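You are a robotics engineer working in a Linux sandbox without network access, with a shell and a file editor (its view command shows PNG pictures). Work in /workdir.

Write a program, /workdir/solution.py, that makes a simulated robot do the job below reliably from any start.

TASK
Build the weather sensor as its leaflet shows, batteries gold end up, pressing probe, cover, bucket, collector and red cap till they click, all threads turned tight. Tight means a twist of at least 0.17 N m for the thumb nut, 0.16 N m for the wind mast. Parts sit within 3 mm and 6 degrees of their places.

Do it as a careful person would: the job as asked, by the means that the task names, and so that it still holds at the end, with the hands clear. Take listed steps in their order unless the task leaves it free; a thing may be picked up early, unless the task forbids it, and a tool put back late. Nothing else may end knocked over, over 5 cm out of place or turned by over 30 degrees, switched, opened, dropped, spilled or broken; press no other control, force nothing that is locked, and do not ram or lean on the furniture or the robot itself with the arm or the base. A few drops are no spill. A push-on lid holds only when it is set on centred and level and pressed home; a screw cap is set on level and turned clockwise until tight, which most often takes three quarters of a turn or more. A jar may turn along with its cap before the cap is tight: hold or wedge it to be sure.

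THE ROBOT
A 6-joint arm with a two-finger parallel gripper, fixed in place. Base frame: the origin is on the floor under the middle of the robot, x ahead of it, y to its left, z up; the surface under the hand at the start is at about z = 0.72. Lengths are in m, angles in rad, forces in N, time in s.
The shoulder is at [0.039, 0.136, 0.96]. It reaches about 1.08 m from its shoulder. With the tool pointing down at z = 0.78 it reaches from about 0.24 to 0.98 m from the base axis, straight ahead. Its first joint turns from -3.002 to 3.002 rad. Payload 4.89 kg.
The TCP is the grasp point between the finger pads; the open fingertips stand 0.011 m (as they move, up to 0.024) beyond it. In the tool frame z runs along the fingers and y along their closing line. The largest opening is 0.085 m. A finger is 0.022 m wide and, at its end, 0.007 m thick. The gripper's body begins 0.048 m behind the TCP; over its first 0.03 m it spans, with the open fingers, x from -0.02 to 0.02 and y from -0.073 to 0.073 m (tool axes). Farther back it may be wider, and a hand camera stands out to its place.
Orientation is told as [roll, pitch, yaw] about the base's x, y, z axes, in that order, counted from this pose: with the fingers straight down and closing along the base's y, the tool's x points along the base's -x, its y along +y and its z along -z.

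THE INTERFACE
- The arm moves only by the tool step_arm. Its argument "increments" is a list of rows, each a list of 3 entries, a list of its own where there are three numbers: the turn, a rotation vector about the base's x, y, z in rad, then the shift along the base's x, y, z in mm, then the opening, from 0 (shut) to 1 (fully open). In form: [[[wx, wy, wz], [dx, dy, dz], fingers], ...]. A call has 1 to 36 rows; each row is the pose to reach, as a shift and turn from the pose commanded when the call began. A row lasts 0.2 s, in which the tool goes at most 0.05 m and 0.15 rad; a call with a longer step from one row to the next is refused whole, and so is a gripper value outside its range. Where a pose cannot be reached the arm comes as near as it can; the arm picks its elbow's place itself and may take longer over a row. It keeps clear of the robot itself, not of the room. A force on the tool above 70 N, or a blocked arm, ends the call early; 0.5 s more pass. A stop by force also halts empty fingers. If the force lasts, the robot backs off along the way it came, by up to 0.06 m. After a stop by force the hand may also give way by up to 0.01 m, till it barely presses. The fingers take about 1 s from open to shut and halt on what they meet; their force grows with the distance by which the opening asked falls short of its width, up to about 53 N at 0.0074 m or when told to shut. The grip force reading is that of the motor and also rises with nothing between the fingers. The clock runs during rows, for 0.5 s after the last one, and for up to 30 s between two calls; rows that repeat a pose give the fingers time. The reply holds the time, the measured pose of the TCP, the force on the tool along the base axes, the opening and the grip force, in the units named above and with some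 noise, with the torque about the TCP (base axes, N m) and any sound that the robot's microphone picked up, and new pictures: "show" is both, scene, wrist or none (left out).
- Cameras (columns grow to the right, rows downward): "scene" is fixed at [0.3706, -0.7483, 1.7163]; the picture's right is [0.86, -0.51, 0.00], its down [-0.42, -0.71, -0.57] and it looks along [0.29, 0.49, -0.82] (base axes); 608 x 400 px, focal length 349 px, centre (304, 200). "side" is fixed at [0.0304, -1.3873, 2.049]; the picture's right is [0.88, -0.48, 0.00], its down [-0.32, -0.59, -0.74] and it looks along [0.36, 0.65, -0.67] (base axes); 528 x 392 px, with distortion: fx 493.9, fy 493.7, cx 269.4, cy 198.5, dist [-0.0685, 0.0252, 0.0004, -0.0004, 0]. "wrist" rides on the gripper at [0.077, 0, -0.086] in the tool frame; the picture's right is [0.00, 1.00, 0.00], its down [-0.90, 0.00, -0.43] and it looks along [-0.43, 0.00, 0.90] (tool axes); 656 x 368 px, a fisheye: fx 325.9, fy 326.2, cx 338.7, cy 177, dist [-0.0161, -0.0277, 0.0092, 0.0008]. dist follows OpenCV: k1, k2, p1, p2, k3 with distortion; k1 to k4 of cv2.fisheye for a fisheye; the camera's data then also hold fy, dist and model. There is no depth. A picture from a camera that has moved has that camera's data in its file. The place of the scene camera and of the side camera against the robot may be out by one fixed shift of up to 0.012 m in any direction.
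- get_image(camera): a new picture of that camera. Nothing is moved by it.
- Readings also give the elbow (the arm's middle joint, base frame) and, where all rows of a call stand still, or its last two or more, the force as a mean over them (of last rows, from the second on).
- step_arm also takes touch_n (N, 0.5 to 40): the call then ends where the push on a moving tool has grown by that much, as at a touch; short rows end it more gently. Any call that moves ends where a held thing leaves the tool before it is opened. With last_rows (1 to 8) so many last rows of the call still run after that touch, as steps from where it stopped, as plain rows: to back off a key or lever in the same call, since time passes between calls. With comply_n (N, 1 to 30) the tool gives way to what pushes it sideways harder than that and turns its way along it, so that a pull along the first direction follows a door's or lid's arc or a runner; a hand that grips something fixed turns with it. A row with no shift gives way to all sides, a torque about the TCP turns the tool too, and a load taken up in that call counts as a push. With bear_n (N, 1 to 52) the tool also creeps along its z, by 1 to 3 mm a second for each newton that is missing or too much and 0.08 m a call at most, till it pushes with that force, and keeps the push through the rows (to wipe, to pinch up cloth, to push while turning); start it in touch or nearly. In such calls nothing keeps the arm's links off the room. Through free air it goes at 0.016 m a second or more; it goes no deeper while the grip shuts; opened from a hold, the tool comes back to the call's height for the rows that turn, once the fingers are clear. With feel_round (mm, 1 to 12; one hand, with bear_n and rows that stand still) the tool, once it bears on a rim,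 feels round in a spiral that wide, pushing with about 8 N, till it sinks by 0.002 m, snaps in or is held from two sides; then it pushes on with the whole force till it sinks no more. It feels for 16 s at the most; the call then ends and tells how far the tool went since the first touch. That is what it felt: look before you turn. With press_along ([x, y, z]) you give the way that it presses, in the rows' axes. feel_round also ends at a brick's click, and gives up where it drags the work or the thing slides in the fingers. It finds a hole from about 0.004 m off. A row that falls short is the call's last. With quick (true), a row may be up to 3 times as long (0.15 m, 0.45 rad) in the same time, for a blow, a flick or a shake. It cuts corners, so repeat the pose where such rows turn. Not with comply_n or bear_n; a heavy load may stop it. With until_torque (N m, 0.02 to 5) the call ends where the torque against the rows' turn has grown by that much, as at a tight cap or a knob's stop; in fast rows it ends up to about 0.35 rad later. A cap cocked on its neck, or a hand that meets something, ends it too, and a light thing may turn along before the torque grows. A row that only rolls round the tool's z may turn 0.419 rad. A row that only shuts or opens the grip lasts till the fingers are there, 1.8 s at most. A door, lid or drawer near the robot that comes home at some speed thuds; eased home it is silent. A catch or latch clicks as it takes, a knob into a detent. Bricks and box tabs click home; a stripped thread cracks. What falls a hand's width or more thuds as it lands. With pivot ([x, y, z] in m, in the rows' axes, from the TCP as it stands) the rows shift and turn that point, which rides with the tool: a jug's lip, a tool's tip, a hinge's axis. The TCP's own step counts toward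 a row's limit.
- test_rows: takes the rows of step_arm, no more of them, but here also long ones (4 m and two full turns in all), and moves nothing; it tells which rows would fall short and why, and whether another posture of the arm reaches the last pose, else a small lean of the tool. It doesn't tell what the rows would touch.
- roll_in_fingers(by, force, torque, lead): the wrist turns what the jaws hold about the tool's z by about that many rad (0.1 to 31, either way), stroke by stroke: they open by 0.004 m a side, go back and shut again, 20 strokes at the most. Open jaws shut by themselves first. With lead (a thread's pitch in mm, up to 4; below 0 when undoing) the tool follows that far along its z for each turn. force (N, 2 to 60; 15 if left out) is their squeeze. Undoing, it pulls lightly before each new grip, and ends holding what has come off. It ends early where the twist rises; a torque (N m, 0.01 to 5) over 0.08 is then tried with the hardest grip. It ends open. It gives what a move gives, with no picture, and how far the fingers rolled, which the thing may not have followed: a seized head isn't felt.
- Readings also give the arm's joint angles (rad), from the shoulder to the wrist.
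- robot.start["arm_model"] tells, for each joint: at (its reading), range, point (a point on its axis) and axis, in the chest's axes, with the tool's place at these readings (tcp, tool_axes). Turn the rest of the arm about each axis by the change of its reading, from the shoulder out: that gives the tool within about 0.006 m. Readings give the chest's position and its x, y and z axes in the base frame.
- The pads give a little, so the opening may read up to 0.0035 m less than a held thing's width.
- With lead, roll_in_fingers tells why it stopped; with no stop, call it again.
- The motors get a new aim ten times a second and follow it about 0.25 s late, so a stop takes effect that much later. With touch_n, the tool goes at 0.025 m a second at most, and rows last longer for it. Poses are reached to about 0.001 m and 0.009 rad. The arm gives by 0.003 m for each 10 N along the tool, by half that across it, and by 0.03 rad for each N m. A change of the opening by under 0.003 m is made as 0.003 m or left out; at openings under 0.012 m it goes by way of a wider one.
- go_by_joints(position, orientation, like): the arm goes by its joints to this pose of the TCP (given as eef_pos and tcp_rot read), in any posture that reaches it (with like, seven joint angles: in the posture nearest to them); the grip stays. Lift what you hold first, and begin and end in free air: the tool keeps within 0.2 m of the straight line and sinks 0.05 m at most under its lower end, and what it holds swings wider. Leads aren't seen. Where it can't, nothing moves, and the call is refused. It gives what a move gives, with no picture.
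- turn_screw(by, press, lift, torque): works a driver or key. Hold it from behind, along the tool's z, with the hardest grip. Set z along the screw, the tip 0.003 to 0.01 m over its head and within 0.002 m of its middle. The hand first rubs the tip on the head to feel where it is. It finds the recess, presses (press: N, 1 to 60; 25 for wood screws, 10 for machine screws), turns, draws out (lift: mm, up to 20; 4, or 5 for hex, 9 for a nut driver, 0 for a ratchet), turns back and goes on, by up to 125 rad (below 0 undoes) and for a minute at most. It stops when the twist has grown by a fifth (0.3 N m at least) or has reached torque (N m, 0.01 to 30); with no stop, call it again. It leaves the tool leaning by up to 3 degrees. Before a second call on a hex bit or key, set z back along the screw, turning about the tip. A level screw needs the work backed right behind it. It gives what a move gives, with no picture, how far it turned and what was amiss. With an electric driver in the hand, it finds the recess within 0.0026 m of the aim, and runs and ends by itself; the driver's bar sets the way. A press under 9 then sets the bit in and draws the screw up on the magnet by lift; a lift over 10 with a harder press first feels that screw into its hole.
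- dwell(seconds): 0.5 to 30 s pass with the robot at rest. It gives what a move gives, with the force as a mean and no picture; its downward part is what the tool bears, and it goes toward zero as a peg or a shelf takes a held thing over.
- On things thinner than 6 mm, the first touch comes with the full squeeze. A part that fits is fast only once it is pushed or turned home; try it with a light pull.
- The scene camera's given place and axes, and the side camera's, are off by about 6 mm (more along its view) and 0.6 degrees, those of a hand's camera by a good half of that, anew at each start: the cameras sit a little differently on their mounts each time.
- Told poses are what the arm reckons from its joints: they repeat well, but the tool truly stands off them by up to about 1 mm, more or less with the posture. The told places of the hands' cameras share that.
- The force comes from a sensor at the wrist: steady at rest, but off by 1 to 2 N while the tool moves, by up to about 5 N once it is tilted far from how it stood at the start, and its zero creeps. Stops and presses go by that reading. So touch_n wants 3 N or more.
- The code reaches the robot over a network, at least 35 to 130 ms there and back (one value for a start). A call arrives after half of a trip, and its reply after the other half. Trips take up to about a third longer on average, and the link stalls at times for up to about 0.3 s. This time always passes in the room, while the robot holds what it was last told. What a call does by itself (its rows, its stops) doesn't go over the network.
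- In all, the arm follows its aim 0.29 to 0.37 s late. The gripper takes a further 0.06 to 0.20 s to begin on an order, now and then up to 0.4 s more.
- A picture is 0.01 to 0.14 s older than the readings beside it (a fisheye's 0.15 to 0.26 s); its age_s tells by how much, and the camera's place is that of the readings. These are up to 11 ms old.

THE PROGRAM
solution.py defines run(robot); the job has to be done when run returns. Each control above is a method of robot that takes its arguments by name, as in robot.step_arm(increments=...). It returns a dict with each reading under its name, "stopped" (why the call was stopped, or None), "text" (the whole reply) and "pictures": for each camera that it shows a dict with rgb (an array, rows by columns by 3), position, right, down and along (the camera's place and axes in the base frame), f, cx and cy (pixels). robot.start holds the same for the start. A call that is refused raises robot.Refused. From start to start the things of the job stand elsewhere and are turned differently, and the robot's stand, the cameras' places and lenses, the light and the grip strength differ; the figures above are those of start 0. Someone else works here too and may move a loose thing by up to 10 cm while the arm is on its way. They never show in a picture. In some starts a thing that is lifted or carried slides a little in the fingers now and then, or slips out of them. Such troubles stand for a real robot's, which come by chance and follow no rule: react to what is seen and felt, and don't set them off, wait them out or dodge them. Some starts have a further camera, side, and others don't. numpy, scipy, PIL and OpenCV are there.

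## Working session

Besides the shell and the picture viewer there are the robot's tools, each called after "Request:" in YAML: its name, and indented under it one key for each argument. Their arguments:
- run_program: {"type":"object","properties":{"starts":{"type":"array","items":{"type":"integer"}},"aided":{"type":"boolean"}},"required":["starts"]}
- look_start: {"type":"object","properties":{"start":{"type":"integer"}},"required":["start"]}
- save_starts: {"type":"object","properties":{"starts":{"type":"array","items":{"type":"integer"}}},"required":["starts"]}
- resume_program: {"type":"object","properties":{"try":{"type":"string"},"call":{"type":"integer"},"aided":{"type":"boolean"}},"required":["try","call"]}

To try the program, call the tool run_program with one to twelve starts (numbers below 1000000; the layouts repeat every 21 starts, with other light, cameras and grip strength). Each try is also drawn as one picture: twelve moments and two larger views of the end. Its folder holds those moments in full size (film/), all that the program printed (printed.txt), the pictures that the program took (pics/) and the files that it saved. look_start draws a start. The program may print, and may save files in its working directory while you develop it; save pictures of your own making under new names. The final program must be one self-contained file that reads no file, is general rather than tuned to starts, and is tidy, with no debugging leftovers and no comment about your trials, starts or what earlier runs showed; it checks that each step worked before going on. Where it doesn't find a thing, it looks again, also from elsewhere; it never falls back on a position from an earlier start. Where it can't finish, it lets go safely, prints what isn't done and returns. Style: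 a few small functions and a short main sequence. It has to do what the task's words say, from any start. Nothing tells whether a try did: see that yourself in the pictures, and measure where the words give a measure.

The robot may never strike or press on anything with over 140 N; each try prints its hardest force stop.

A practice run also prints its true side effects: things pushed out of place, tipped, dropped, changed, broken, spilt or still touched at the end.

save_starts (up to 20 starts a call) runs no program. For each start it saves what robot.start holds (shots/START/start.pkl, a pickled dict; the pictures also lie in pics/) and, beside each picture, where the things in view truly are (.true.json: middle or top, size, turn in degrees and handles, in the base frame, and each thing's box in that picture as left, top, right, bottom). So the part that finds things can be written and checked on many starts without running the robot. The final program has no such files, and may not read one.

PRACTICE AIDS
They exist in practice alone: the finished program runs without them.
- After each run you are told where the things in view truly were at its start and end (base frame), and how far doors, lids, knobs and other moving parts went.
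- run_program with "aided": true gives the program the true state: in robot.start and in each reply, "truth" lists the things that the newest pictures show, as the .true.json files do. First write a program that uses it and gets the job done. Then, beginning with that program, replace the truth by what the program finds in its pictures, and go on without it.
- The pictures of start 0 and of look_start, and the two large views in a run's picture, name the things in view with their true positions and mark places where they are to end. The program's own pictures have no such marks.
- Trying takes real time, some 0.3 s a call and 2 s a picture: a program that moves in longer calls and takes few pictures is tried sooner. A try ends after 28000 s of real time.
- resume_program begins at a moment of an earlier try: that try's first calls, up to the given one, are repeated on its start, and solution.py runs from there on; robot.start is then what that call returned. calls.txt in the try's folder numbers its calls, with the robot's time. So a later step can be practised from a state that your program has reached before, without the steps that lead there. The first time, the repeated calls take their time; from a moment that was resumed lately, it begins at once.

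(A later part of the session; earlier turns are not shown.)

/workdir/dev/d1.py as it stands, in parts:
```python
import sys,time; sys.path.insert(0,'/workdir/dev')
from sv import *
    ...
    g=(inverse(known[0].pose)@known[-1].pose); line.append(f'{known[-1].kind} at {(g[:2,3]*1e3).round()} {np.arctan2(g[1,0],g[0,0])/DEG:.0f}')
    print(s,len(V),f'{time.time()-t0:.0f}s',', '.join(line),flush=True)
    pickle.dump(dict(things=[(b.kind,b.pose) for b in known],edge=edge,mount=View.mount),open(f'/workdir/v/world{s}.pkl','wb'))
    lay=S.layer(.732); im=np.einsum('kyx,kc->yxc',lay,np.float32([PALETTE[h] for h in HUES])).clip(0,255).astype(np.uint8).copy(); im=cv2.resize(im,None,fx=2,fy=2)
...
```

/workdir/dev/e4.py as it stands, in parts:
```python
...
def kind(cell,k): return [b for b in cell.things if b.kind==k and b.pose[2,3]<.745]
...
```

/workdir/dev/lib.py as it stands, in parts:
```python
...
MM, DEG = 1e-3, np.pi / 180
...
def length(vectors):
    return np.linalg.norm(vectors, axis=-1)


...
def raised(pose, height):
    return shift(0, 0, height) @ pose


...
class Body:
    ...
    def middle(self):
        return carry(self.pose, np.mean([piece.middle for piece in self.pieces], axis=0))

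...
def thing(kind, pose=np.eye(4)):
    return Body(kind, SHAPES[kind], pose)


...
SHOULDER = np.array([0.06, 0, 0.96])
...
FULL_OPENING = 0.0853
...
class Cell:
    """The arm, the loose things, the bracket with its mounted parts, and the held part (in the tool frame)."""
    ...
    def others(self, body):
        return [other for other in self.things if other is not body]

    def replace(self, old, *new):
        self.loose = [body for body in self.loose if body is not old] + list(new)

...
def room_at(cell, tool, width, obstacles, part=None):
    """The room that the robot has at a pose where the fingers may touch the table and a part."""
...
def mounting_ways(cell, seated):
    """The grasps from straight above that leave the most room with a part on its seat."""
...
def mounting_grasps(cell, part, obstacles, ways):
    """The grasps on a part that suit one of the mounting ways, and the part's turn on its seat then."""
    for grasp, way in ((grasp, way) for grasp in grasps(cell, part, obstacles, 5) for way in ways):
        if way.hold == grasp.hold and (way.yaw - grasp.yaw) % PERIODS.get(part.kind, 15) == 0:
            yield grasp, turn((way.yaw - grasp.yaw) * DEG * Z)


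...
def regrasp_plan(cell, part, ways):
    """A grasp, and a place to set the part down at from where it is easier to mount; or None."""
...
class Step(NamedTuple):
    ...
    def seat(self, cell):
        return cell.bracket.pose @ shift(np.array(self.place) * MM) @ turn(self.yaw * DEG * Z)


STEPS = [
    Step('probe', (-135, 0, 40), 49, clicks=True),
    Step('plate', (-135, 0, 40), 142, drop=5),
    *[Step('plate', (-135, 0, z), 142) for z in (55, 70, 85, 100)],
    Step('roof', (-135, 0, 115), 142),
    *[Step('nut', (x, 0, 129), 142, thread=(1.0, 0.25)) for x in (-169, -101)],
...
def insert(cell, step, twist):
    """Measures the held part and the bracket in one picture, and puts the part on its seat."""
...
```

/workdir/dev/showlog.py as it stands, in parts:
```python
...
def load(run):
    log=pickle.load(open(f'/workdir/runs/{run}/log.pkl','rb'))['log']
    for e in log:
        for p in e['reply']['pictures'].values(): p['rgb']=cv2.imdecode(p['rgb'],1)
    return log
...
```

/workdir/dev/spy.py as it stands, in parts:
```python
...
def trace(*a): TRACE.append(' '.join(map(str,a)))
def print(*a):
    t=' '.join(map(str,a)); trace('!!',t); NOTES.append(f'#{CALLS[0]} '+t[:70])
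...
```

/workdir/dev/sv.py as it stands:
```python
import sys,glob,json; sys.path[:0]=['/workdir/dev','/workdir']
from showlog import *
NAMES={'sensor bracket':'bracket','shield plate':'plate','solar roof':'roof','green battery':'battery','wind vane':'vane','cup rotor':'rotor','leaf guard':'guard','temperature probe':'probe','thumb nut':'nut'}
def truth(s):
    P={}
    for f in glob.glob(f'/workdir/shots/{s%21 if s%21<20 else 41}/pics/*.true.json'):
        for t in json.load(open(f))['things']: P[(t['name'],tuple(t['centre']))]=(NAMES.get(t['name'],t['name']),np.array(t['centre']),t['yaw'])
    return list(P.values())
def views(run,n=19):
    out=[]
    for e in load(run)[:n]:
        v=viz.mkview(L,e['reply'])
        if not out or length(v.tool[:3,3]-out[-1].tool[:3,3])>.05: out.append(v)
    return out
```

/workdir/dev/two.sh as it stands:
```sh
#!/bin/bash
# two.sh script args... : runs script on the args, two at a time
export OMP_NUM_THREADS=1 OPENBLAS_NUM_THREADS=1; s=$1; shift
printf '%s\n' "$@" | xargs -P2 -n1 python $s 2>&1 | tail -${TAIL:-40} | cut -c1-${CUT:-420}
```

```bash
cd /workdir && rm -f .gitignore; mkdir -p old && mv src/g_handle.py old/; ./build.sh dev/lib.py; ./build.sh solution.py dev/spy.py; python -c "import solution"
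cat > dev/p1.py <<'E'
"""offline planner study on detected worlds"""
import sys,time; sys.path.insert(0,'/workdir/dev')
from sv import *
class R: start=pickle.load(open('/workdir/shots/0/start.pkl','rb'))
for s in sys.argv[1:]:
    W=pickle.load(open(f'/workdir/v/world{s}.pkl','rb')); cell=Cell(R); cell.edge=W['edge']; T=[thing(*t) for t in W['things']]
    cell.built=[t for t in T if t.kind=='bracket']; cell.loose=[t for t in T if t.kind!='bracket']; out=[]; t0=time.time()
    for step in STEPS:
        seated=thing(step.kind,step.seat(cell)); ways=mounting_ways(cell,seated); parts=[b for b in cell.loose if b.kind==step.kind]
        if not parts: out.append(f'{step.kind}:MISSING'); continue
        if not ways: out.append(f'{step.kind}:NOWAY'); continue
        part=min(parts,key=lambda body:(not any(mounting_grasps(cell,body,cell.others(body),ways)),length(body.middle-SHOULDER)))
        r=length(part.middle[:2]-SHOULDER[:2]); n=''
        room=room_at(cell,raised(ways[0].tool,3*MM),(ways[0].hold.width+8)*MM,cell.things)
        for _ in range(4):
            g=next(mounting_grasps(cell,part,cell.others(part),ways),None)
            if g: n+='t' if g[0].opening<min(FULL_OPENING,(g[0].hold.width+19)*MM) else ''; break
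            plan=regrasp_plan(cell,part,ways)
            if not plan: n+='FAIL'; break
            n+=f"{'U' if plan[1].upright else 'L'}{np.arccos(min(1,-plan[0].tool[2,2]))/DEG:.0f}"; cell.replace(part,plan[1]); part=plan[1]
        if n or room<.002: out.append(f'{step.kind[:5]}@{r:.2f}:{n}'+(f' room{room*1e3:.0f}' if room<.002 else ''))
        cell.replace(part); cell.built.append(seated)
    print(s,f'{time.time()-t0:.0f}s',' '.join(out),flush=True)
E
dev/two.sh dev/d1.py 014_start{0,1,2,3,4,5,6,7,8,9,10,11} | cut -c1-260; dev/two.sh dev/p1.py {0..11}
```

```text
1 11 29s brac 170, leaf 160, roof 151, coll 167, plat 141, mast 140, cove 126, roto 125, guar 118, vane 120, buck 144, prob 122, nut 132, BATT 66, CAP 0 MISS, BLOC 89, block at [  75. -110.] -180
0 11 41s brac 165, leaf 162, roof 158, coll 149, plat 138/47, mast 151, cove 123, roto 114, guar 104, buck 136, nut 98 ERR408, cap 153, PLAT 47/27 ERR640, VANE -36 ERR522, PROB -4 ERR495, BATT 4 ERR44 MISS, BLOC 67, block at [  75. -111.] -180
2 18 41s brac 148, leaf 155, roof 148, coll 162, plat 133, mast 117, cove 109/19, roto 112, guar 109, vane 112, buck 147, prob 113, nut 112, cap 141, BATT 65, BLOC 94, block at [  74. -111.] -180
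3 11 41s brac 161, leaf 166, roof 150, coll 164, plat 126, mast 140, roto 130, guar 99, buck 119, nut 138, cap 127, COVE 18, VANE -22 ERR199, PROB 0 MISS, BATT -3 ERR793, BLOC 8, block at [-697. -152.] 90
4 17 36s brac 172, leaf 160, roof 161, coll 171, plat 139, mast 139, cove 145, roto 134, guar 136, vane 116, buck 152, prob 129, nut 126, cap 172, BATT 76, BLOC 84, block at [  54. -130.] 180
5 18 37s brac 164, leaf 159, roof 156, coll 163, plat 144, mast 144, cove 141, roto 132, guar 114, vane 117, buck 140, prob 122, nut 124, cap 149, BATT 75, BLOC 80, block at [ 75. -96.] -178
6 11 47s brac 156, leaf 142, roof 144, coll 144, plat 129/40, mast 151, roto 133, guar 115, buck 152, nut 127, cap 149, PLAT 67/40 ERR399, COVE 12, VANE 0 MISS, PROB 0 MISS, BATT 57 MISS, BLOC -19, block at [-287.  428.] -80
7 16 35s brac 168, leaf 148, roof 152, coll 160, plat 126, mast 147, cove 132, roto 124, guar 125, vane 118, buck 135, prob 106 ERR23, nut 131, cap 156, BATT 66, BLOC 81, block at [  67. -114.] 179
8 11 36s brac 161, leaf 141, roof 170, coll 161, plat 138, mast 133, roto 129, guar 130, vane 127, buck 96, nut 127, COVE 15/12, PROB 83/34, BATT 68, CAP 0 MISS, BLOC 67, block at [  72. -111.] -180
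9 11 45s brac 163, leaf 164, roof 151, coll 148, plat 138/22, mast 140, roto 121, guar 115, prob 123, nut 135, cap 162, PLAT 37/22 ERR551, COVE 39/13, VANE 0 MISS, BUCK 0 MISS, NUT -7 ERR207, BATT 61 MISS, BLOC -2, block at [690. 147.] 111
10 18 38s brac 162, leaf 164, roof 146, coll 167, plat 120, mast 140, cove 130, roto 130, guar 119, vane 122, buck 141, prob 119, nut 121, cap 140, BATT 68, BLOC 68, block at [  73. -102.] -179
11 18 38s brac 174, leaf 158, roof 142, coll 156, plat 133, mast 148, cove 149, roto 124, guar 116, vane 118, buck 156, prob 104, nut 125, cap 149, BATT 54, BLOC 77, block at [-56. 151.] -1
1 1s probe@0.67:L0U40 plate@0.61: room-0 plate@0.98:U15 roof@0.92:U15 nut@0.94:U15 cover@0.53:U40 bucke@0.85:FAIL guard@0.90: room-3 mast@0.85:L15U40t cap:MISSING
0 2s probe@0.72:U40 plate@0.53: room-0 plate@1.12:FAIL plate@1.17:FAIL battery:MISSING cover@0.74:U40 bucke@0.62:U40 guard@0.86: room-3 mast@0.85:U40t vane@0.63:FAIL rotor@0.94:U15 cap@0.79:U15
2 1s probe@0.51:U40 plate@0.43: room-0 roof@0.62:U30 bucke@0.51:L15U40 guard@0.85: room-3 mast@0.73:U40t cap@0.76:U15
3 1s probe:MISSING plate@0.57: room-0 plate@0.97:FAIL plate@1.04:FAIL nut@0.92:U15 batte@1.19:FAIL cover@1.06:FAIL bucke@0.53:U40 guard@0.59: room-3 mast@0.99:L30U40t
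4 1s probe@0.54:U40 plate@0.53:t room-0 cover@0.52:U40 bucke@0.51:U40 guard@0.89: room-3 mast@0.54:U40t
5 1s probe@0.62:U40 plate@0.50: room-0 plate@0.70:FAIL cover@0.82:L0U40 bucke@0.74:L0U40 guard@0.71: room-3 mast@0.75:U40t
6 1s probe:MISSING plate@0.75: room-0 plate@0.80:t plate@1.00:FAIL battery:MISSING cover@1.09:FAIL bucke@0.57:L30U40 guard@0.73: room-3 mast@0.63:U40t vane:MISSING
7 1s probe@0.58:U40 plate@0.68: room-0 plate@0.92:t plate@1.04:U40 nut@0.96:U15 bucke@0.57:U40 guard@0.67: room-3 mast@0.99:U40t
8 1s probe@0.36:U40 plate@0.33: room-0 cover@0.98:FAIL bucke@0.41:U40 guard@0.88: room-3 mast@0.65:U40t cap:MISSING
9 1s probe@0.81:L0U40 plate@0.60: room-0 plate@1.09:FAIL battery:MISSING battery:MISSING bucket:MISSING guard@0.83: room-3 mast@0.78:L0U40t vane:MISSING cap@0.75:U15
10 1s probe@0.47:U40 plate@0.68: room-0 plate@0.56:U40 plate@0.98:FAIL plate@0.99:U30 cover@0.64:U40 bucke@0.48:U40 guard@0.87: room-3 mast@0.90:U40t cap@0.81:U15
11 1s probe@0.65:L0U40 plate@0.62: room-0 cover@0.58:U40 bucke@0.49:U40 guard@0.58: room-3 mast@0.99:L15U40t
```

Request:
run_program:
  starts: [0,2,4,7]

```text
start 0: the program ran to its end; ended at 875 s after 388 calls; force stops 0; side effects: none; picture: runs/015_start0/film.png
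truly, at the start (base frame, m): sensor bracket middle [0.755, -0.2, 0.791], turned -90.0 degrees; shield plate middle [0.583, -0.095, 0.728], turned -7.0 degrees; shield plate middle [0.598, 0.089, 0.728], turned -80.0 degrees; shield plate middle [0.531, 0.234, 0.728], turned -78.0 degrees; shield plate middle [0.905, 0.293, 0.728], turned -33.0 degrees; shield plate middle [0.692, 0.215, 0.728], turned -57.0 degrees; solar roof middle [0.779, 0.063, 0.727], turned -154.0 degrees; green battery middle [0.585, -0.008, 0.745], turned 168.0 degrees; green battery middle [0.576, -0.188, 0.745], turned 149.0 degrees; green battery middle [0.624, -0.525, 0.745], turned 175.0 degrees; wind vane middle [0.557, -0.579, 0.733], turned -87.0 degrees; cup rotor middle [0.778, -0.621, 0.742], turned 1.0 degrees; leaf guard middle [0.654, -0.627, 0.733], turned 81.0 degrees; temperature probe middle [0.669, -0.055, 0.728], turned -97.0 degrees; thumb nut middle [0.801, 0.222, 0.728], turned 90.0 degrees; thumb nut middle [0.619, -0.17, 0.728], turned -131.0 degrees
truly, at the end (base frame, m): sensor bracket middle [0.755, -0.2, 0.791], turned -90.0 degrees; shield plate middle [0.583, -0.095, 0.728], turned -7.0 degrees; shield plate middle [0.598, 0.089, 0.728], turned -80.0 degrees; shield plate middle [0.531, 0.234, 0.728], turned -78.0 degrees; shield plate middle [0.905, 0.293, 0.728], turned -33.0 degrees; shield plate middle [0.692, 0.215, 0.728], turned -57.0 degrees; solar roof middle [0.779, 0.063, 0.727], turned -154.0 degrees; green battery middle [0.585, -0.008, 0.745], turned 168.0 degrees; green battery middle [0.576, -0.188, 0.745], turned 149.0 degrees; green battery middle [0.624, -0.525, 0.745], turned 175.0 degrees; wind vane middle [0.557, -0.579, 0.733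], turned -87.0 degrees; cup rotor middle [0.778, -0.621, 0.742], turned 1.0 degrees; leaf guard middle [0.654, -0.627, 0.733], turned 81.0 degrees; temperature probe middle [0.656, 0.38, 0.747], turned 132.0 degrees; thumb nut middle [0.801, 0.222, 0.728], turned 90.0 degrees; thumb nut middle [0.619, -0.17, 0.728], turned -131.0 degrees
built 0/20; #123 probe: the probe does not go on; #214 probe: the probe does not go on; #300 probe: the probe does not go on; #382 probe: the probe does not go on; #388 Not done: probe, plate, plate, plate, plate, plate, roof, nut, nut, ba

start 2: the program ran to its end; ended at 493 s after 237 calls; force stops 0; side effects: none; picture: runs/015_start2/film.png
truly, at the start (base frame, m): sensor bracket middle [0.655, -0.2, 0.791], turned -90.0 degrees; shield plate middle [0.533, -0.062, 0.728], turned -84.0 degrees; shield plate middle [0.487, 0.062, 0.728], turned 78.0 degrees; shield plate middle [0.486, 0.173, 0.728], turned -175.0 degrees; shield plate middle [0.732, 0.23, 0.728], turned 171.0 degrees; shield plate middle [0.62, 0.224, 0.728], turned 89.0 degrees; solar roof middle [0.675, 0.051, 0.727], turned 1.0 degrees; green battery middle [0.448, -0.319, 0.745], turned -44.0 degrees; green battery middle [0.477, -0.441, 0.745], turned -16.0 degrees; green battery middle [0.45, -0.205, 0.745], turned 179.0 degrees; wind vane middle [0.465, -0.629, 0.733], turned -96.0 degrees; cup rotor middle [0.574, -0.499, 0.742], turned -81.0 degrees; leaf guard middle [0.604, -0.652, 0.733], turned -135.0 degrees; temperature probe middle [0.575, 0.043, 0.728], turned 125.0 degrees; thumb nut middle [0.488, -0.221, 0.728], turned -92.0 degrees; thumb nut middle [0.785, -0.107, 0.728], turned 21.0 degrees
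truly, at the end (base frame, m): sensor bracket middle [0.656, -0.165, 0.791], turned -90.0 degrees; shield plate middle [0.533, -0.062, 0.728], turned -84.0 degrees; shield plate middle [0.487, 0.062, 0.728], turned 78.0 degrees; shield plate middle [0.486, 0.173, 0.728], turned -175.0 degrees; shield plate middle [0.732, 0.23, 0.728], turned 171.0 degrees; shield plate middle [0.62, 0.224, 0.728], turned 89.0 degrees; solar roof middle [0.675, 0.06, 0.727], turned 3.0 degrees; green battery middle [0.448, -0.319, 0.745], turned -44.0 degrees; green battery middle [0.477, -0.441, 0.745], turned -16.0 degrees; green battery middle [0.45, -0.205, 0.745], turned 179.0 degrees; wind vane middle [0.465, -0.629, 0.733], turned -96.0 degrees; cup rotor middle [0.574, -0.499, 0.742], turned -81.0 degrees; leaf guard middle [0.604, -0.652, 0.733], turned -135.0 degrees; temperature probe middle [0.655, -0.037, 0.792], turned 171.0 degrees; thumb nut middle [0.488, -0.221, 0.728], turned -92.0 degrees; thumb nut middle [0.785, -0.107, 0.728], turned 21.0 degrees
built 0/20; #134 probe: the probe does not click; #171 probe: no probe is to be seen; #203 probe: no probe is to be seen; #237 probe: no probe is to be seen; #237 Not done: probe, plate, plate, plate, plate, plate, roof, nut, nut, ba

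start 4: the program ran to its end; ended at 931 s after 387 calls; force stops 0; side effects: none; picture: runs/015_start4/film.png
truly, at the start (base frame, m): sensor bracket middle [0.723, -0.07, 0.791], turned -90.0 degrees; shield plate middle [0.569, 0.13, 0.728], turned 161.0 degrees; shield plate middle [0.617, 0.363, 0.728], turned 93.0 degrees; shield plate middle [0.52, 0.386, 0.728], turned -15.0 degrees; shield plate middle [0.732, 0.439, 0.728], turned 50.0 degrees; shield plate middle [0.638, 0.252, 0.728], turned 167.0 degrees; solar roof middle [0.755, 0.257, 0.727], turned 91.0 degrees; green battery middle [0.827, 0.21, 0.745], turned -129.0 degrees; green battery middle [0.828, -0.188, 0.745], turned 124.0 degrees; green battery middle [0.588, -0.545, 0.745], turned -105.0 degrees; wind vane middle [0.525, -0.485, 0.733], turned -92.0 degrees; cup rotor middle [0.624, -0.379, 0.742], turned -106.0 degrees; leaf guard middle [0.793, -0.504, 0.733], turned 127.0 degrees; temperature probe middle [0.591, 0.053, 0.728], turned 41.0 degrees; thumb nut middle [0.833, -0.081, 0.728], turned -94.0 degrees; thumb nut middle [0.613, -0.258, 0.728], turned 37.0 degrees
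truly, at the end (base frame, m): sensor bracket middle [0.722, -0.07, 0.791], turned -89.0 degrees; shield plate middle [0.569, 0.13, 0.728], turned 161.0 degrees; shield plate middle [0.617, 0.363, 0.728], turned 93.0 degrees; shield plate middle [0.52, 0.386, 0.728], turned -15.0 degrees; shield plate middle [0.732, 0.439, 0.728], turned 50.0 degrees; shield plate middle [0.638, 0.252, 0.728], turned 167.0 degrees; solar roof middle [0.755, 0.257, 0.727], turned 91.0 degrees; green battery middle [0.827, 0.21, 0.745], turned -129.0 degrees; green battery middle [0.828, -0.188, 0.745], turned 124.0 degrees; wind vane middle [0.525, -0.485, 0.733], turned -92.0 degrees; cup rotor middle [0.624, -0.379, 0.742], turned -106.0 degrees; leaf guard middle [0.793, -0.504, 0.733], turned 127.0 degrees; temperature probe middle [0.621, 0.553, 0.728], turned -60.0 degrees; thumb nut middle [0.833, -0.081, 0.728], turned -94.0 degrees; thumb nut middle [0.613, -0.258, 0.728], turned 37.0 degrees; battery cover middle [0.514, -0.241, 0.737], turned -146.0 degrees
built 0/20; #114 probe: the probe does not go on; #211 probe: the probe does not go on; #295 probe: the probe does not go on; #381 probe: the probe does not go on; #387 Not done: probe, plate, plate, plate, plate, plate, roof, nut, nut, ba

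start 7: the program ran to its end; ended at 766 s after 313 calls; force stops 0; side effects: none; picture: runs/015_start7/film.png
truly, at the start (base frame, m): sensor bracket middle [0.742, -0.329, 0.791], turned -135.0 degrees; shield plate middle [0.936, -0.287, 0.728], turned -142.0 degrees; shield plate middle [0.729, -0.094, 0.728], turned -131.0 degrees; shield plate middle [0.953, 0.16, 0.728], turned 59.0 degrees; shield plate middle [0.834, -0.025, 0.728], turned -121.0 degrees; shield plate middle [1.096, 0.038, 0.728], turned 8.0 degrees; solar roof middle [0.948, -0.123, 0.727], turned 37.0 degrees; green battery middle [0.498, -0.263, 0.745], turned -162.0 degrees; green battery middle [0.541, -0.388, 0.745], turned 37.0 degrees; green battery middle [0.456, -0.615, 0.745], turned 91.0 degrees; wind vane middle [0.381, -0.415, 0.733], turned -142.0 degrees; cup rotor middle [0.522, -0.522, 0.742], turned 151.0 degrees; leaf guard middle [0.346, -0.611, 0.733], turned 43.0 degrees; temperature probe middle [0.641, -0.144, 0.728], turned 25.0 degrees; thumb nut middle [1.021, -0.011, 0.728], turned 101.0 degrees; thumb nut middle [0.692, -0.178, 0.728], turned -177.0 degrees
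truly, at the end (base frame, m): sensor bracket middle [0.742, -0.329, 0.791], turned -135.0 degrees; shield plate middle [0.936, -0.287, 0.728], turned -142.0 degrees; shield plate middle [0.729, -0.094, 0.728], turned -131.0 degrees; shield plate middle [0.953, 0.16, 0.728], turned 59.0 degrees; shield plate middle [0.834, -0.025, 0.728], turned -121.0 degrees; shield plate middle [1.096, 0.038, 0.728], turned 8.0 degrees; solar roof middle [0.948, -0.123, 0.727], turned 37.0 degrees; green battery middle [0.498, -0.263, 0.745], turned -162.0 degrees; green battery middle [0.541, -0.388, 0.745], turned 37.0 degrees; green battery middle [0.456, -0.615, 0.745], turned 91.0 degrees; wind vane middle [0.381, -0.415, 0.733], turned -142.0 degrees; cup rotor middle [0.522, -0.522, 0.742], turned 151.0 degrees; leaf guard middle [0.348, -0.608, 0.733], turned 42.0 degrees; temperature probe middle [0.374, -0.656, 0.728], turned -76.0 degrees; thumb nut middle [1.021, -0.011, 0.728], turned 101.0 degrees; thumb nut middle [0.692, -0.178, 0.728], turned -177.0 degrees
built 0/20; #60 probe: the probe is not where it was; #176 probe: the probe does not go on; #264 probe: the probe does not go on; #313 probe: stopped in row 8: the held thing left the tool; the commanded p; #313 Not done: probe, plate, plate, plate, plate, plate, roof, nut, nut, ba
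```

```bash
cd /workdir && grep -v matches runs/015_start0/trace.txt | cut -c1-230 | head -52; echo; grep -v matches runs/015_start2/trace.txt | cut -c1-260 | sed -n '18,70p'
```

```text
  #1 run<run  t=1 (521.4,205.6,379.9) F=[-0.2, 0.0, -0.7] Tz=-0.02 w=85.3 g=0
  fit calibrate bracket q=0.88 moved [0.0, 1.2, 1.9, 0.0, 0.0, 0.1] pic 23 mount [1.2, -1.0, -3.3, -0.2, -0.0, -0.1]
== 0 probe at call 50 real 145s cpu 41s
  verify probe 0.94 (672.3,-28.6,8.1) [-98.6, 90.0, 0.0] pic 26
  verify probe 0.68 (667.4,-62.6,8.1) [83.3, 90.0, 0.0] pic 26
 pick probe r=0.611 up=0 lean=0 open=24 hold=15.9
  fit approach probe q=0.78 moved [-0.2, 0.7, 0.0, 0.0, -0.0, 2.1] pic 27
  #59 pick<fetch  t=145 (669.3,-54.3,50.4) F=[-0.1, -0.3, 0.0] Tz=0.0 w=23.5 g=0
  #60 pick<fetch {'touch_n': 6} t=146 (669.1,-54.1,25.0) F=[-0.1, -0.5, -0.1] Tz=0.01 w=23.5 g=0
  #61 pick<fetch  t=148 (669.2,-54.1,25.0) F=[-0.3, -0.4, 0.1] Tz=0.01 w=15.9 g=52
  #62 pick<fetch  t=150 (668.6,-54.9,65.6) F=[-0.3, 0.2, -0.6] Tz=-0.03 w=15.9 g=53
  fit measure_held probe q=0.67 moved [-0.8, 0.5, -0.4, -0.0, 0.0, -0.3] pic 28
  #65 set_down<fetch  t=156 (657.3,384.1,33.0) F=[0.3, -0.9, -0.2] Tz=0.0 w=15.7 g=52
  #66 set_down<fetch {'touch_n': 3} t=158 (657.5,383.7,25.2) F=[0.0, -0.1, 0.5] Tz=-0.02 w=15.7 g=53 stopped in row 7: TOUCH
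  #67 release<set_down  t=160 (657.5,383.7,25.2) F=[0.6, -0.6, 0.0] Tz=-0.02 w=24.1 g=0
  #68 release<set_down  t=162 (657.1,383.2,75.5) F=[-0.4, 0.0, -0.4] Tz=-0.04 w=24.1 g=0
 pick probe r=0.710 up=0 lean=40 open=36 hold=15.9
  fit approach probe q=0.79 moved [-1.6, -1.2, 0.0, 0.0, 0.0, 0.2] pic 29
  #71 pick<fetch  t=166 (669.8,359.4,46.1) F=[0.7, -0.5, 0.6] Tz=-0.01 w=36.0 g=0
  #72 pick<fetch {'touch_n': 6} t=168 (662.1,372.8,26.3) F=[-0.4, -0.5, 0.8] Tz=-0.08 w=36.0 g=0
  #73 pick<fetch  t=170 (662.1,372.7,26.3) F=[-0.8, -0.6, 0.4] Tz=-0.12 w=15.9 g=52
  #74 pick<fetch  t=171 (675.2,350.8,57.5) F=[0.0, -0.7, 0.6] Tz=-0.07 w=15.9 g=52
  fit measure_held probe q=0.27 moved [0.2, -0.7, 0.3, 0.7, -0.2, -0.8] pic 30
  #77 set_down<fetch  t=178 (650.2,395.6,45.9) F=[2.1, 0.3, 0.0] Tz=-0.23 w=15.9 g=53
  #78 set_down<fetch {'touch_n': 3} t=180 (650.5,396.3,38.1) F=[1.5, 0.3, 1.1] Tz=-0.13 w=15.9 g=53 stopped in row 7: TOUCH
  #79 release<set_down  t=182 (650.4,396.3,38.1) F=[1.8, -0.1, 0.7] Tz=-0.16 w=36.5 g=0
  #80 release<set_down  t=183 (630.5,428.5,70.3) F=[2.1, -0.1, -0.9] Tz=-0.23 w=36.5 g=0
 pick probe r=0.710 up=1 lean=0 open=36 hold=15.9
  fit approach probe q=0.73 moved [0.2, 0.7, 0.0, 0.0, 0.0, 0.0] pic 31
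  #83 pick<fetch  t=190 (659.7,380.9,67.8) F=[-0.1, 0.0, 0.2] Tz=0.0 w=36.5 g=0
  #84 pick<fetch {'touch_n': 6} t=192 (660.2,380.3,42.7) F=[0.1, -0.1, 0.1] Tz=-0.02 w=36.5 g=0
  #85 pick<fetch  t=193 (660.2,380.3,42.5) F=[-0.2, -0.2, 0.2] Tz=-0.01 w=15.9 g=53
  #86 pick<fetch  t=195 (660.2,380.7,82.8) F=[-0.1, -0.7, -0.3] Tz=-0.03 w=15.9 g=52
  fit measure_held probe q=0.50 moved [0.3, 0.3, 0.5, -0.0, 0.1, -0.0] pic 32
  fit insert bracket q=0.86 moved [0.2, 0.1, 0.0, 0.0, 0.0, 0.0] pic 32
  #89 line_up<insert {'touch_n': 8} t=203 (755.3,-65.9,95.5) F=[-0.6, -0.3, -0.6] Tz=0.0 w=15.9 g=53
  #90 line_up<insert  t=204 (755.3,-66.0,95.4) F=[-0.1, -0.1, 0.2] Tz=0.0 w=15.9 g=53
  #91 line_up<insert  t=205 (754.5,-65.3,95.5) F=[0.0, -0.2, -0.3] Tz=-0.01 w=15.9 g=53
  #92 line_up<insert  t=206 (755.0,-65.7,95.3) F=[0.0, 0.1, -0.2] Tz=0.01 w=15.9 g=53
  #93 slide_home<insert {'touch_n': 5} t=208 (755.0,-65.3,90.0) F=[0.2, 0.0, 0.5] Tz=-0.01 w=15.9 g=52 stopped in row 4: TOUCH
  #94 slide_home<insert {'bear_n': 8, 'feel_round': 3} t=215 (754.4,-65.7,89.5) F=[1.1, 1.1, 0.9] Tz=-0.02 w=15.9 g=53 the tool went since the first touch: [-0.0007, -0.0004, -0.0002] stopped in row 3: it sank and bears again, or 
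   foot False [-0.1, 0.4, 5.8, 0.6, -0.9, 0.4]
  #95 insert<mount  t=216 (754.0,-65.8,106.4) F=[0.5, 0.0, -0.3] Tz=-0.01 w=15.9 g=53
  fit measure_held probe q=0.50 moved [-0.3, 0.0, 0.3, 0.0, -0.3, 0.0] pic 33
  fit insert bracket q=0.81 moved [0.2, 0.1, 0.0, 0.0, 0.0, 0.1] pic 33
  #98 line_up<insert {'touch_n': 8} t=220 (754.8,-64.8,95.4) F=[0.1, -0.4, 0.0] Tz=-0.01 w=15.9 g=53
  #99 line_up<insert  t=221 (755.5,-65.2,95.3) F=[0.4, -0.1, 0.2] Tz=-0.02 w=15.9 g=53
  #100 line_up<insert  t=222 (755.0,-66.2,95.4) F=[0.1, 0.0, -0.9] Tz=0.0 w=15.9 g=52
  #101 line_up<insert  t=223 (755.6,-65.4,95.5) F=[-0.3, -0.4, -0.3] Tz=-0.02 w=15.9 g=53
  #102 line_up<insert  t=224 (754.7,-65.9,95.0) F=[-0.3, -0.2, -0.3] Tz=0.0 w=15.9 g=52
  #103 line_up<insert  t=226 (755.2,-65.6,95.8) F=[0.0, -0.5, -0.1] Tz=-0.01 w=15.9 g=53
  #104 line_up<insert  t=227 (755.1,-65.6,95.7) F=[0.1, -0.3, -0.3] Tz=-0.01 w=15.9 g=53

  fit approach probe q=0.56 moved [0.2, 1.8, 0.0, 0.0, 0.0, -0.0] pic 30
  #73 pick<fetch  t=170 (500.0,341.8,68.8) F=[-0.2, -0.6, 0.9] Tz=0.0 w=36.3 g=0
  #74 pick<fetch {'touch_n': 6} t=172 (500.4,341.9,43.3) F=[-0.3, 0.5, 0.2] Tz=0.01 w=36.3 g=0
  #75 pick<fetch  t=173 (500.5,341.8,44.2) F=[-0.7, 0.2, 0.1] Tz=0.0 w=16.1 g=55
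  #76 pick<fetch  t=174 (500.3,341.7,84.0) F=[-0.1, -0.5, -0.3] Tz=-0.01 w=16.1 g=55
  fit measure_held probe q=0.39 moved [1.8, 0.9, 0.6, -0.0, 1.1, -0.0] pic 31
  fit insert bracket q=0.86 moved [-0.1, -0.2, 0.0, 0.0, 0.0, 0.0] pic 31
  #79 line_up<insert {'touch_n': 8} t=182 (654.5,-65.9,96.5) F=[0.4, -0.1, 0.8] Tz=0.0 w=15.6 g=54
  #80 line_up<insert  t=183 (654.6,-66.0,96.3) F=[0.3, -0.1, 0.5] Tz=0.0 w=15.6 g=55
  #81 line_up<insert  t=184 (654.8,-65.9,96.5) F=[-0.3, -0.5, -0.1] Tz=-0.01 w=15.6 g=55
  #82 line_up<insert  t=185 (655.7,-66.3,96.5) F=[0.4, -0.3, -0.5] Tz=0.01 w=15.6 g=55
  #83 line_up<insert  t=186 (654.7,-66.5,96.3) F=[0.2, -0.3, 0.4] Tz=0.0 w=15.6 g=55
  #84 line_up<insert  t=187 (654.7,-66.3,96.2) F=[-0.3, 0.1, 0.0] Tz=0.01 w=15.6 g=55
  #85 slide_home<insert {'touch_n': 5} t=188 (654.8,-66.3,94.1) F=[-0.8, -1.7, 1.0] Tz=0.02 w=15.6 g=55 stopped in row 3: TOUCH
  #86 slide_home<insert {'bear_n': 8, 'feel_round': 3} t=194 (654.1,-67.4,92.1) F=[0.6, -1.2, 1.5] Tz=-0.01 w=15.6 g=55 the tool went since the first touch: [-0.0009, -0.0011, -0.0004] stopped in row 3: it sank and bears again, or is held from two sides
  #87 slide_home<insert {'touch_n': 5} t=196 (654.1,-67.4,92.2) F=[-0.1, -0.7, 1.3] Tz=-0.01 w=15.6 g=55 stopped in row 2: TOUCH
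  #88 slide_home<insert {'bear_n': 8, 'feel_round': 3} t=203 (653.2,-67.7,92.1) F=[0.1, -0.6, 1.1] Tz=0.0 w=15.6 g=55 the tool went since the first touch: [-0.0008, 0.0, -0.0003] stopped in row 3: it sank and bears again, or is held from two sides
   foot False [-0.1, -0.8, 7.9, 1.1, -2.2, 1.4]
  #89 insert<mount  t=204 (652.9,-67.4,107.4) F=[0.3, -0.4, -0.1] Tz=-0.02 w=15.6 g=54
  fit measure_held probe q=0.40 moved [2.0, 0.3, 0.2, -0.0, 1.4, -0.0] pic 32
  fit insert bracket q=0.82 moved [-0.1, 0.1, 0.0, 0.0, 0.0, -0.0] pic 32
  #92 line_up<insert {'touch_n': 8} t=208 (654.7,-66.4,96.2) F=[-0.1, -0.4, 0.5] Tz=0.01 w=15.6 g=55
  #93 line_up<insert  t=209 (654.5,-66.3,95.9) F=[-0.3, -0.2, -0.2] Tz=0.0 w=15.6 g=54
  #94 line_up<insert  t=210 (655.1,-67.4,95.7) F=[0.3, -0.4, 0.5] Tz=0.01 w=15.6 g=54
  #95 line_up<insert  t=211 (654.8,-67.2,95.6) F=[-0.5, 0.0, 0.0] Tz=0.0 w=15.6 g=55
  #96 line_up<insert  t=212 (654.3,-67.1,96.4) F=[0.3, 0.1, 0.1] Tz=-0.02 w=15.6 g=55
  #97 line_up<insert  t=213 (654.1,-66.6,96.0) F=[0.2, 0.2, 0.0] Tz=0.0 w=15.6 g=55
  #98 line_up<insert  t=214 (654.0,-66.8,96.3) F=[1.0, -0.5, 0.6] Tz=-0.01 w=15.6 g=54
  #99 slide_home<insert {'touch_n': 5} t=215 (654.7,-66.3,92.7) F=[0.4, 0.4, 0.8] Tz=-0.03 w=15.6 g=55 stopped in row 3: TOUCH
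  #100 slide_home<insert {'bear_n': 8, 'feel_round': 3} t=222 (654.3,-68.4,91.7) F=[0.5, -0.4, 1.6] Tz=-0.01 w=15.6 g=55 the tool went since the first touch: [-0.0005, -0.0022, -0.0005] stopped in row 3: it sank and bears again, or is held from two sides
   foot False [0.0, -1.2, 7.1, 0.5, -0.5, 0.5]
  #101 insert<mount  t=223 (654.2,-68.5,108.6) F=[-0.2, -0.6, -0.4] Tz=-0.02 w=15.6 g=54
  fit measure_held probe q=0.68 moved [1.5, 0.1, 0.8, -0.0, 0.7, -0.0] pic 33
  fit insert bracket q=0.78 moved [0.1, -0.3, 0.0, 0.0, 0.0, -0.0] pic 33
  #104 line_up<insert {'touch_n': 8} t=226 (654.8,-67.1,97.6) F=[-0.1, -0.7, 0.6] Tz=-0.01 w=15.6 g=55
  #105 line_up<insert  t=227 (654.9,-68.6,97.6) F=[0.3, 0.3, 0.1] Tz=-0.03 w=15.6 g=55
  #106 line_up<insert  t=228 (654.5,-68.4,97.3) F=[0.6, -0.2, 0.2] Tz=0.0 w=15.6 g=54
  #107 line_up<insert  t=229 (654.8,-68.1,97.3) F=[-0.5, -0.3, -0.3] Tz=-0.01 w=15.6 g=55
  #108 slide_home<insert {'touch_n': 5} t=230 (654.7,-67.5,92.6) F=[0.1, 0.6, 1.5] Tz=-0.02 w=15.6 g=55 stopped in row 4: TOUCH
  #109 slide_home<insert {'bear_n': 8, 'feel_round': 3} t=238 (653.7,-70.6,91.0) F=[1.7, 1.0, 1.0] Tz=-0.03 w=15.6 g=55 the tool went since the first touch: [-0.0012, -0.0032, -0.0012] stopped in row 3: it sank and bears again, or is held from two sides
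  #110 slide_home<insert {'touch_n': 5} t=239 (653.7,-70.6,91.1) F=[0.6, 0.5, 0.7] Tz=-0.03 w=15.6 g=55 stopped in row 2: TOUCH
  #111 slide_home<insert {'bear_n': 8, 'feel_round': 3} t=246 (653.1,-72.7,90.8) F=[-0.5, -2.4, 0.8] Tz=-0.03 w=16.1 g=54 the tool went since the first touch: [-0.0005, -0.0022, -0.0004] stopped in row 3: it sank and bears again, or is held from two sides
   foot False [-0.1, -4.0, 5.5, 0.8, -2.1, 1.6]
  #112 insert<mount  t=247 (653.1,-72.3,108.4) F=[0.1, 0.2, -0.6] Tz=-0.02 w=16.1 g=55
  fit measure_held probe q=0.64 moved [2.8, 0.1, 0.5, 0.0, 1.9, -0.0] pic 34
  fit insert bracket q=0.84 moved [0.0, 0.1, 0.0, 0.0, 0.0, 0.0] pic 34
  #115 line_up<insert {'touch_n': 8} t=250 (654.7,-68.4,97.3) F=[-0.1, 0.1, -0.3] Tz=0.0 w=16.1 g=55
  #116 line_up<insert  t=251 (654.8,-68.6,97.7) F=[0.0, -0.4, 0.6] Tz=-0.03 w=16.1 g=55
  #117 line_up<insert  t=252 (654.8,-69.8,97.4) F=[0.3, 0.1, 0.2] Tz=0.0 w=16.1 g=54
  #118 line_up<insert  t=253 (654.9,-68.8,97.1) F=[0.1, -0.2, 0.2] Tz=0.0 w=16.1 g=55
  #119 line_up<insert  t=254 (654.8,-69.7,98.0) F=[0.1, -0.3, -0.3] Tz=-0.01 w=16.1 g=55
  #120 line_up<insert  t=255 (654.5,-68.7,98.0) F=[-0.5, 0.2, -0.1] Tz=-0.02 w=16.1 g=55
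  #121 slide_home<insert {'touch_n': 5} t=257 (654.6,-69.3,89.9) F=[0.2, -0.2, 0.1] Tz=-0.01 w=15.6 g=55 stopped in row 5: TOUCH
```

```bash
cd /workdir && cat > dev/tr.sh <<'E'
#!/bin/bash
# tr.sh RUN from to : compact trace between two call numbers
awk -v a=${2:-0} -v b=${3:-99999} '{ if (match($0,/^  #[0-9]+/)) n=substr($0,4,RLENGTH-3)+0; if (n>=a && n<=b) print }' /workdir/runs/$1/trace.txt | grep -v -e matches -e 'line_up<insert  ' -e 'release<' -e 'pick<fetch  ' | sed -e 's/the tool went since the first touch/went/; s/stopped in row [0-9]*: //; s/<fetch//; s/<insert//; s/<mount//; s/ Tz=[-0-9.]*//' | cut -c1-${CUT:-200}
E
chmod +x dev/tr.sh; dev/tr.sh 015_start2 121 136; grep -h -i -m3 'feel_in' runs/00[6-9]_start0/printed.txt runs/010_start0/printed.txt | cut -c1-330 | head -3; python dev/showlog.py 015_start2 30 31 32 33 34 35
```

```text
  #121 slide_home {'touch_n': 5} t=257 (654.6,-69.3,89.9) F=[0.2, -0.2, 0.1] w=15.6 g=55 TOUCH
  #122 slide_home {'bear_n': 8, 'feel_round': 3} t=263 (654.0,-70.2,89.1) F=[1.2, -0.1, 0.7] w=15.6 g=55 went: [-0.0005, -0.0008, -0.0007] it sank and bears again, or is held from two sides
   foot True [0.2, -0.7, 2.9, 0.4, -1.0, 1.0]
  #123 press {'bear_n': 25} t=265 (654.4,-70.3,88.5) F=[-5.3, 1.0, 23.5] w=15.6 g=55
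  #124 press {'bear_n': 40} t=267 (654.7,-71.1,84.5) F=[-9.0, 1.5, 38.5] w=15.6 g=54
  #125 press {'bear_n': 52} t=270 (654.5,-71.7,80.5) F=[-12.7, 4.9, 50.7] w=15.6 g=55
  #128 press_with_fingertips  t=275 (655.5,-65.2,138.5) F=[-0.4, -0.5, 0.3] w=0.0 g=39
  #129 press_with_fingertips  t=276 (655.5,-65.2,138.5) F=[-0.3, -0.5, 0.3] w=0.0 g=39
  #130 press_with_fingertips {'touch_n': 5} t=278 (656.1,-65.2,121.7) F=[-0.2, -0.5, 1.2] w=0.0 g=38 TOUCH
  #131 press<press_with_fingertips {'bear_n': 25} t=280 (657.0,-66.6,121.1) F=[-0.5, -1.3, 24.7] w=0.0 g=45
  #132 press<press_with_fingertips {'bear_n': 40} t=282 (659.2,-68.2,120.0) F=[-0.2, -4.2, 41.1] w=0.0 g=45
  #133 press<press_with_fingertips {'bear_n': 52} t=284 (660.7,-69.6,119.4) F=[0.2, -6.8, 53.7] w=0.0 g=45
  #134 press_with_fingertips  t=285 (651.2,-61.1,133.8) F=[0.1, -0.2, 0.0] w=0.0 g=38
!! probe: the probe does not click
== 0 probe at call 171 real 388s cpu 77s
!! probe: no probe is to be seen
== 0 probe at call 203 real 460s cpu 106s
!! probe: no probe is to be seen
== 0 probe at call 237 real 533s cpu 135s
!! probe: no probe is to be seen
!! Not done: probe, plate, plate, plate, plate, plate, roof, nut, nut, battery, battery, battery, cover, bucket, collector, guard, mast, vane, rotor, cap
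== end  at call 237 real 533s cpu 135s
```

View /workdir/v/a.png

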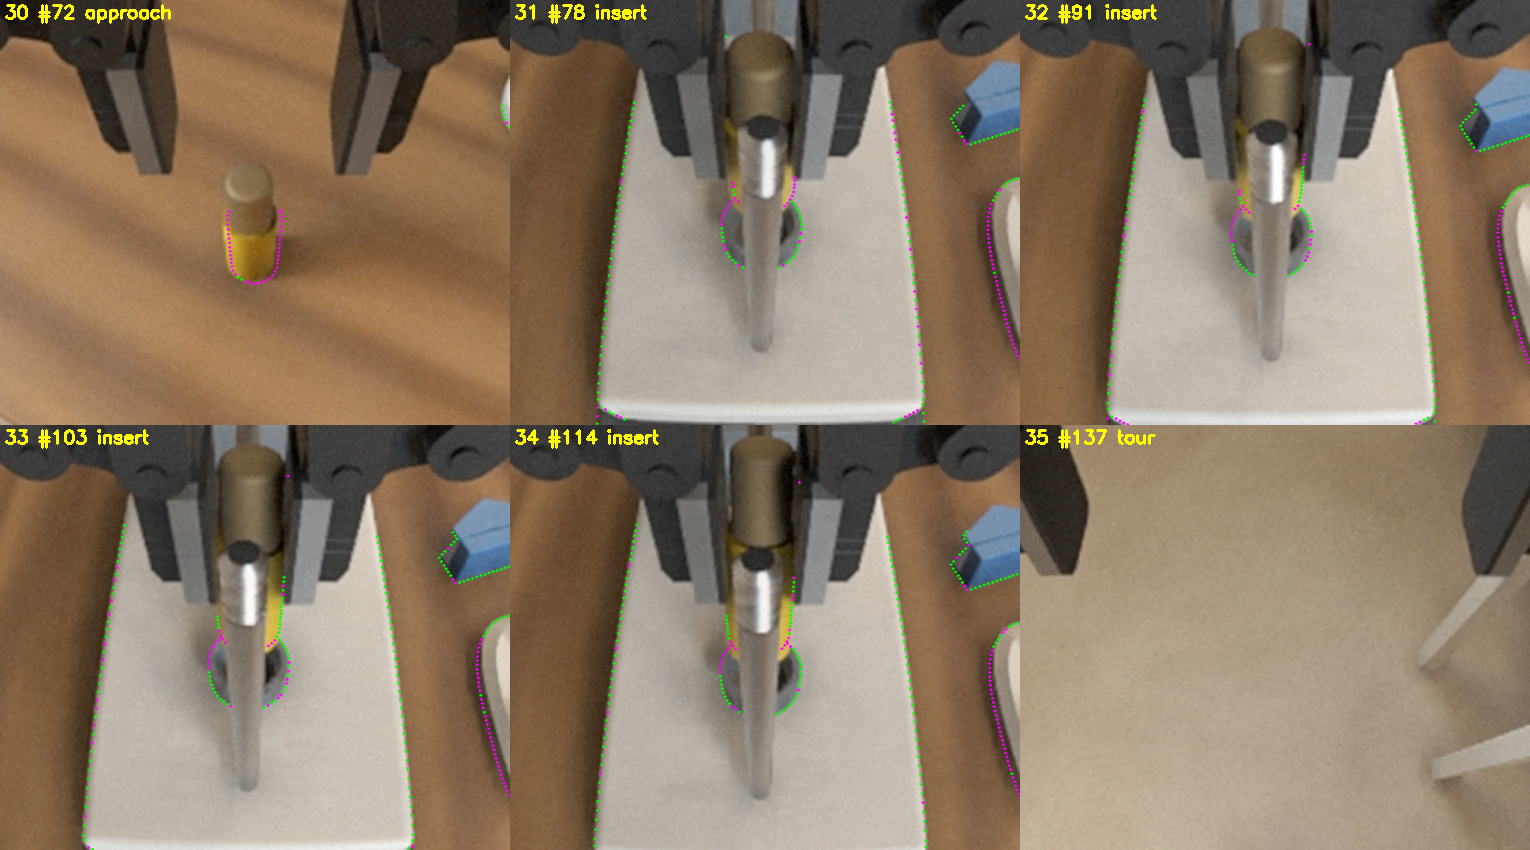

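```bash
cd /workdir && python -c "
import json;print(json.load(open('shots/2/pics/000_wrist.true.json'))['things'][:2])" | cut -c1-600; dev/tr.sh 015_start7 48 62; dev/tr.sh 015_start7 300 313; grep -h -B3 -A1 'feel_round' runs/0*_start0/printed.txt | cut -c1-250 | head -6; python dev/showlog.py 015_start7 24 25 26 27 -2 -1
```

```text
[{'name': 'sensor bracket', 'centre': [0.655, -0.2, 0.791], 'size': [0.39, 0.11, 0.142], 'yaw': -90.0, 'tilt': 0, 'foot_top_z': [0.72, 0.862], 'box': [297, 261, 526, 360]}, {'name': 'shield plate', 'centre': [0.533, -0.062, 0.728], 'size': [0.096, 0.056, 0.015], 'yaw': -84.0, 'tilt': 0, 'foot_top_z': [0.72, 0.735], 'box': [479, 216, 530, 250]}]
  #310 pick {'touch_n': 6} t=761 (180.3,-640.0,43.1) F=[-0.7, -0.5, 0.3] w=35.6 g=0
  #313 travel  t=766 (382.0,-624.9,145.1) F=[0.2, -0.4, -0.5] w=0.0 g=45 heard: thud the held thing left the tool
!! probe: the held thing left the tool; the commanded pose is now the measured one
!! Not done: probe, plate, plate, plate, plate, plate, roof, nut, nut, battery, battery, battery, cover, bucket, collector, guard, mast, vane, rotor, cap
== end  at call 313 real 780s cpu 145s
   foot off [-0.03, 0.61, 74.45, -0.05, 0.15, -0.27]
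  #61 main<run {'bear_n': 8, 'feel_round': 3} t=122 (754.8,-65.3,76.4) F=[-0.4, -0.1, 1.2] Tz=0.0 w=56.0 g=50 the tool went since the first touch: [0.0004, -0.0011, -0.0725] stopped in row 3: it sank and bears again, or is held from two sides
   foot off [0.29, -0.18, -0.06, 0.23, 0.09, 0.41]
--
   foot off [-0.19, 0.2, 53.18, 0.14, 0.1, 0.08]
  #235 simple<main {'touch_n': 5} t=750 (754.3,-164.3,89.0) F=[0.3, -0.5, 1.2] Tz=0.0 w=73.7 g=51 stopped in row 15: TOUCH
```

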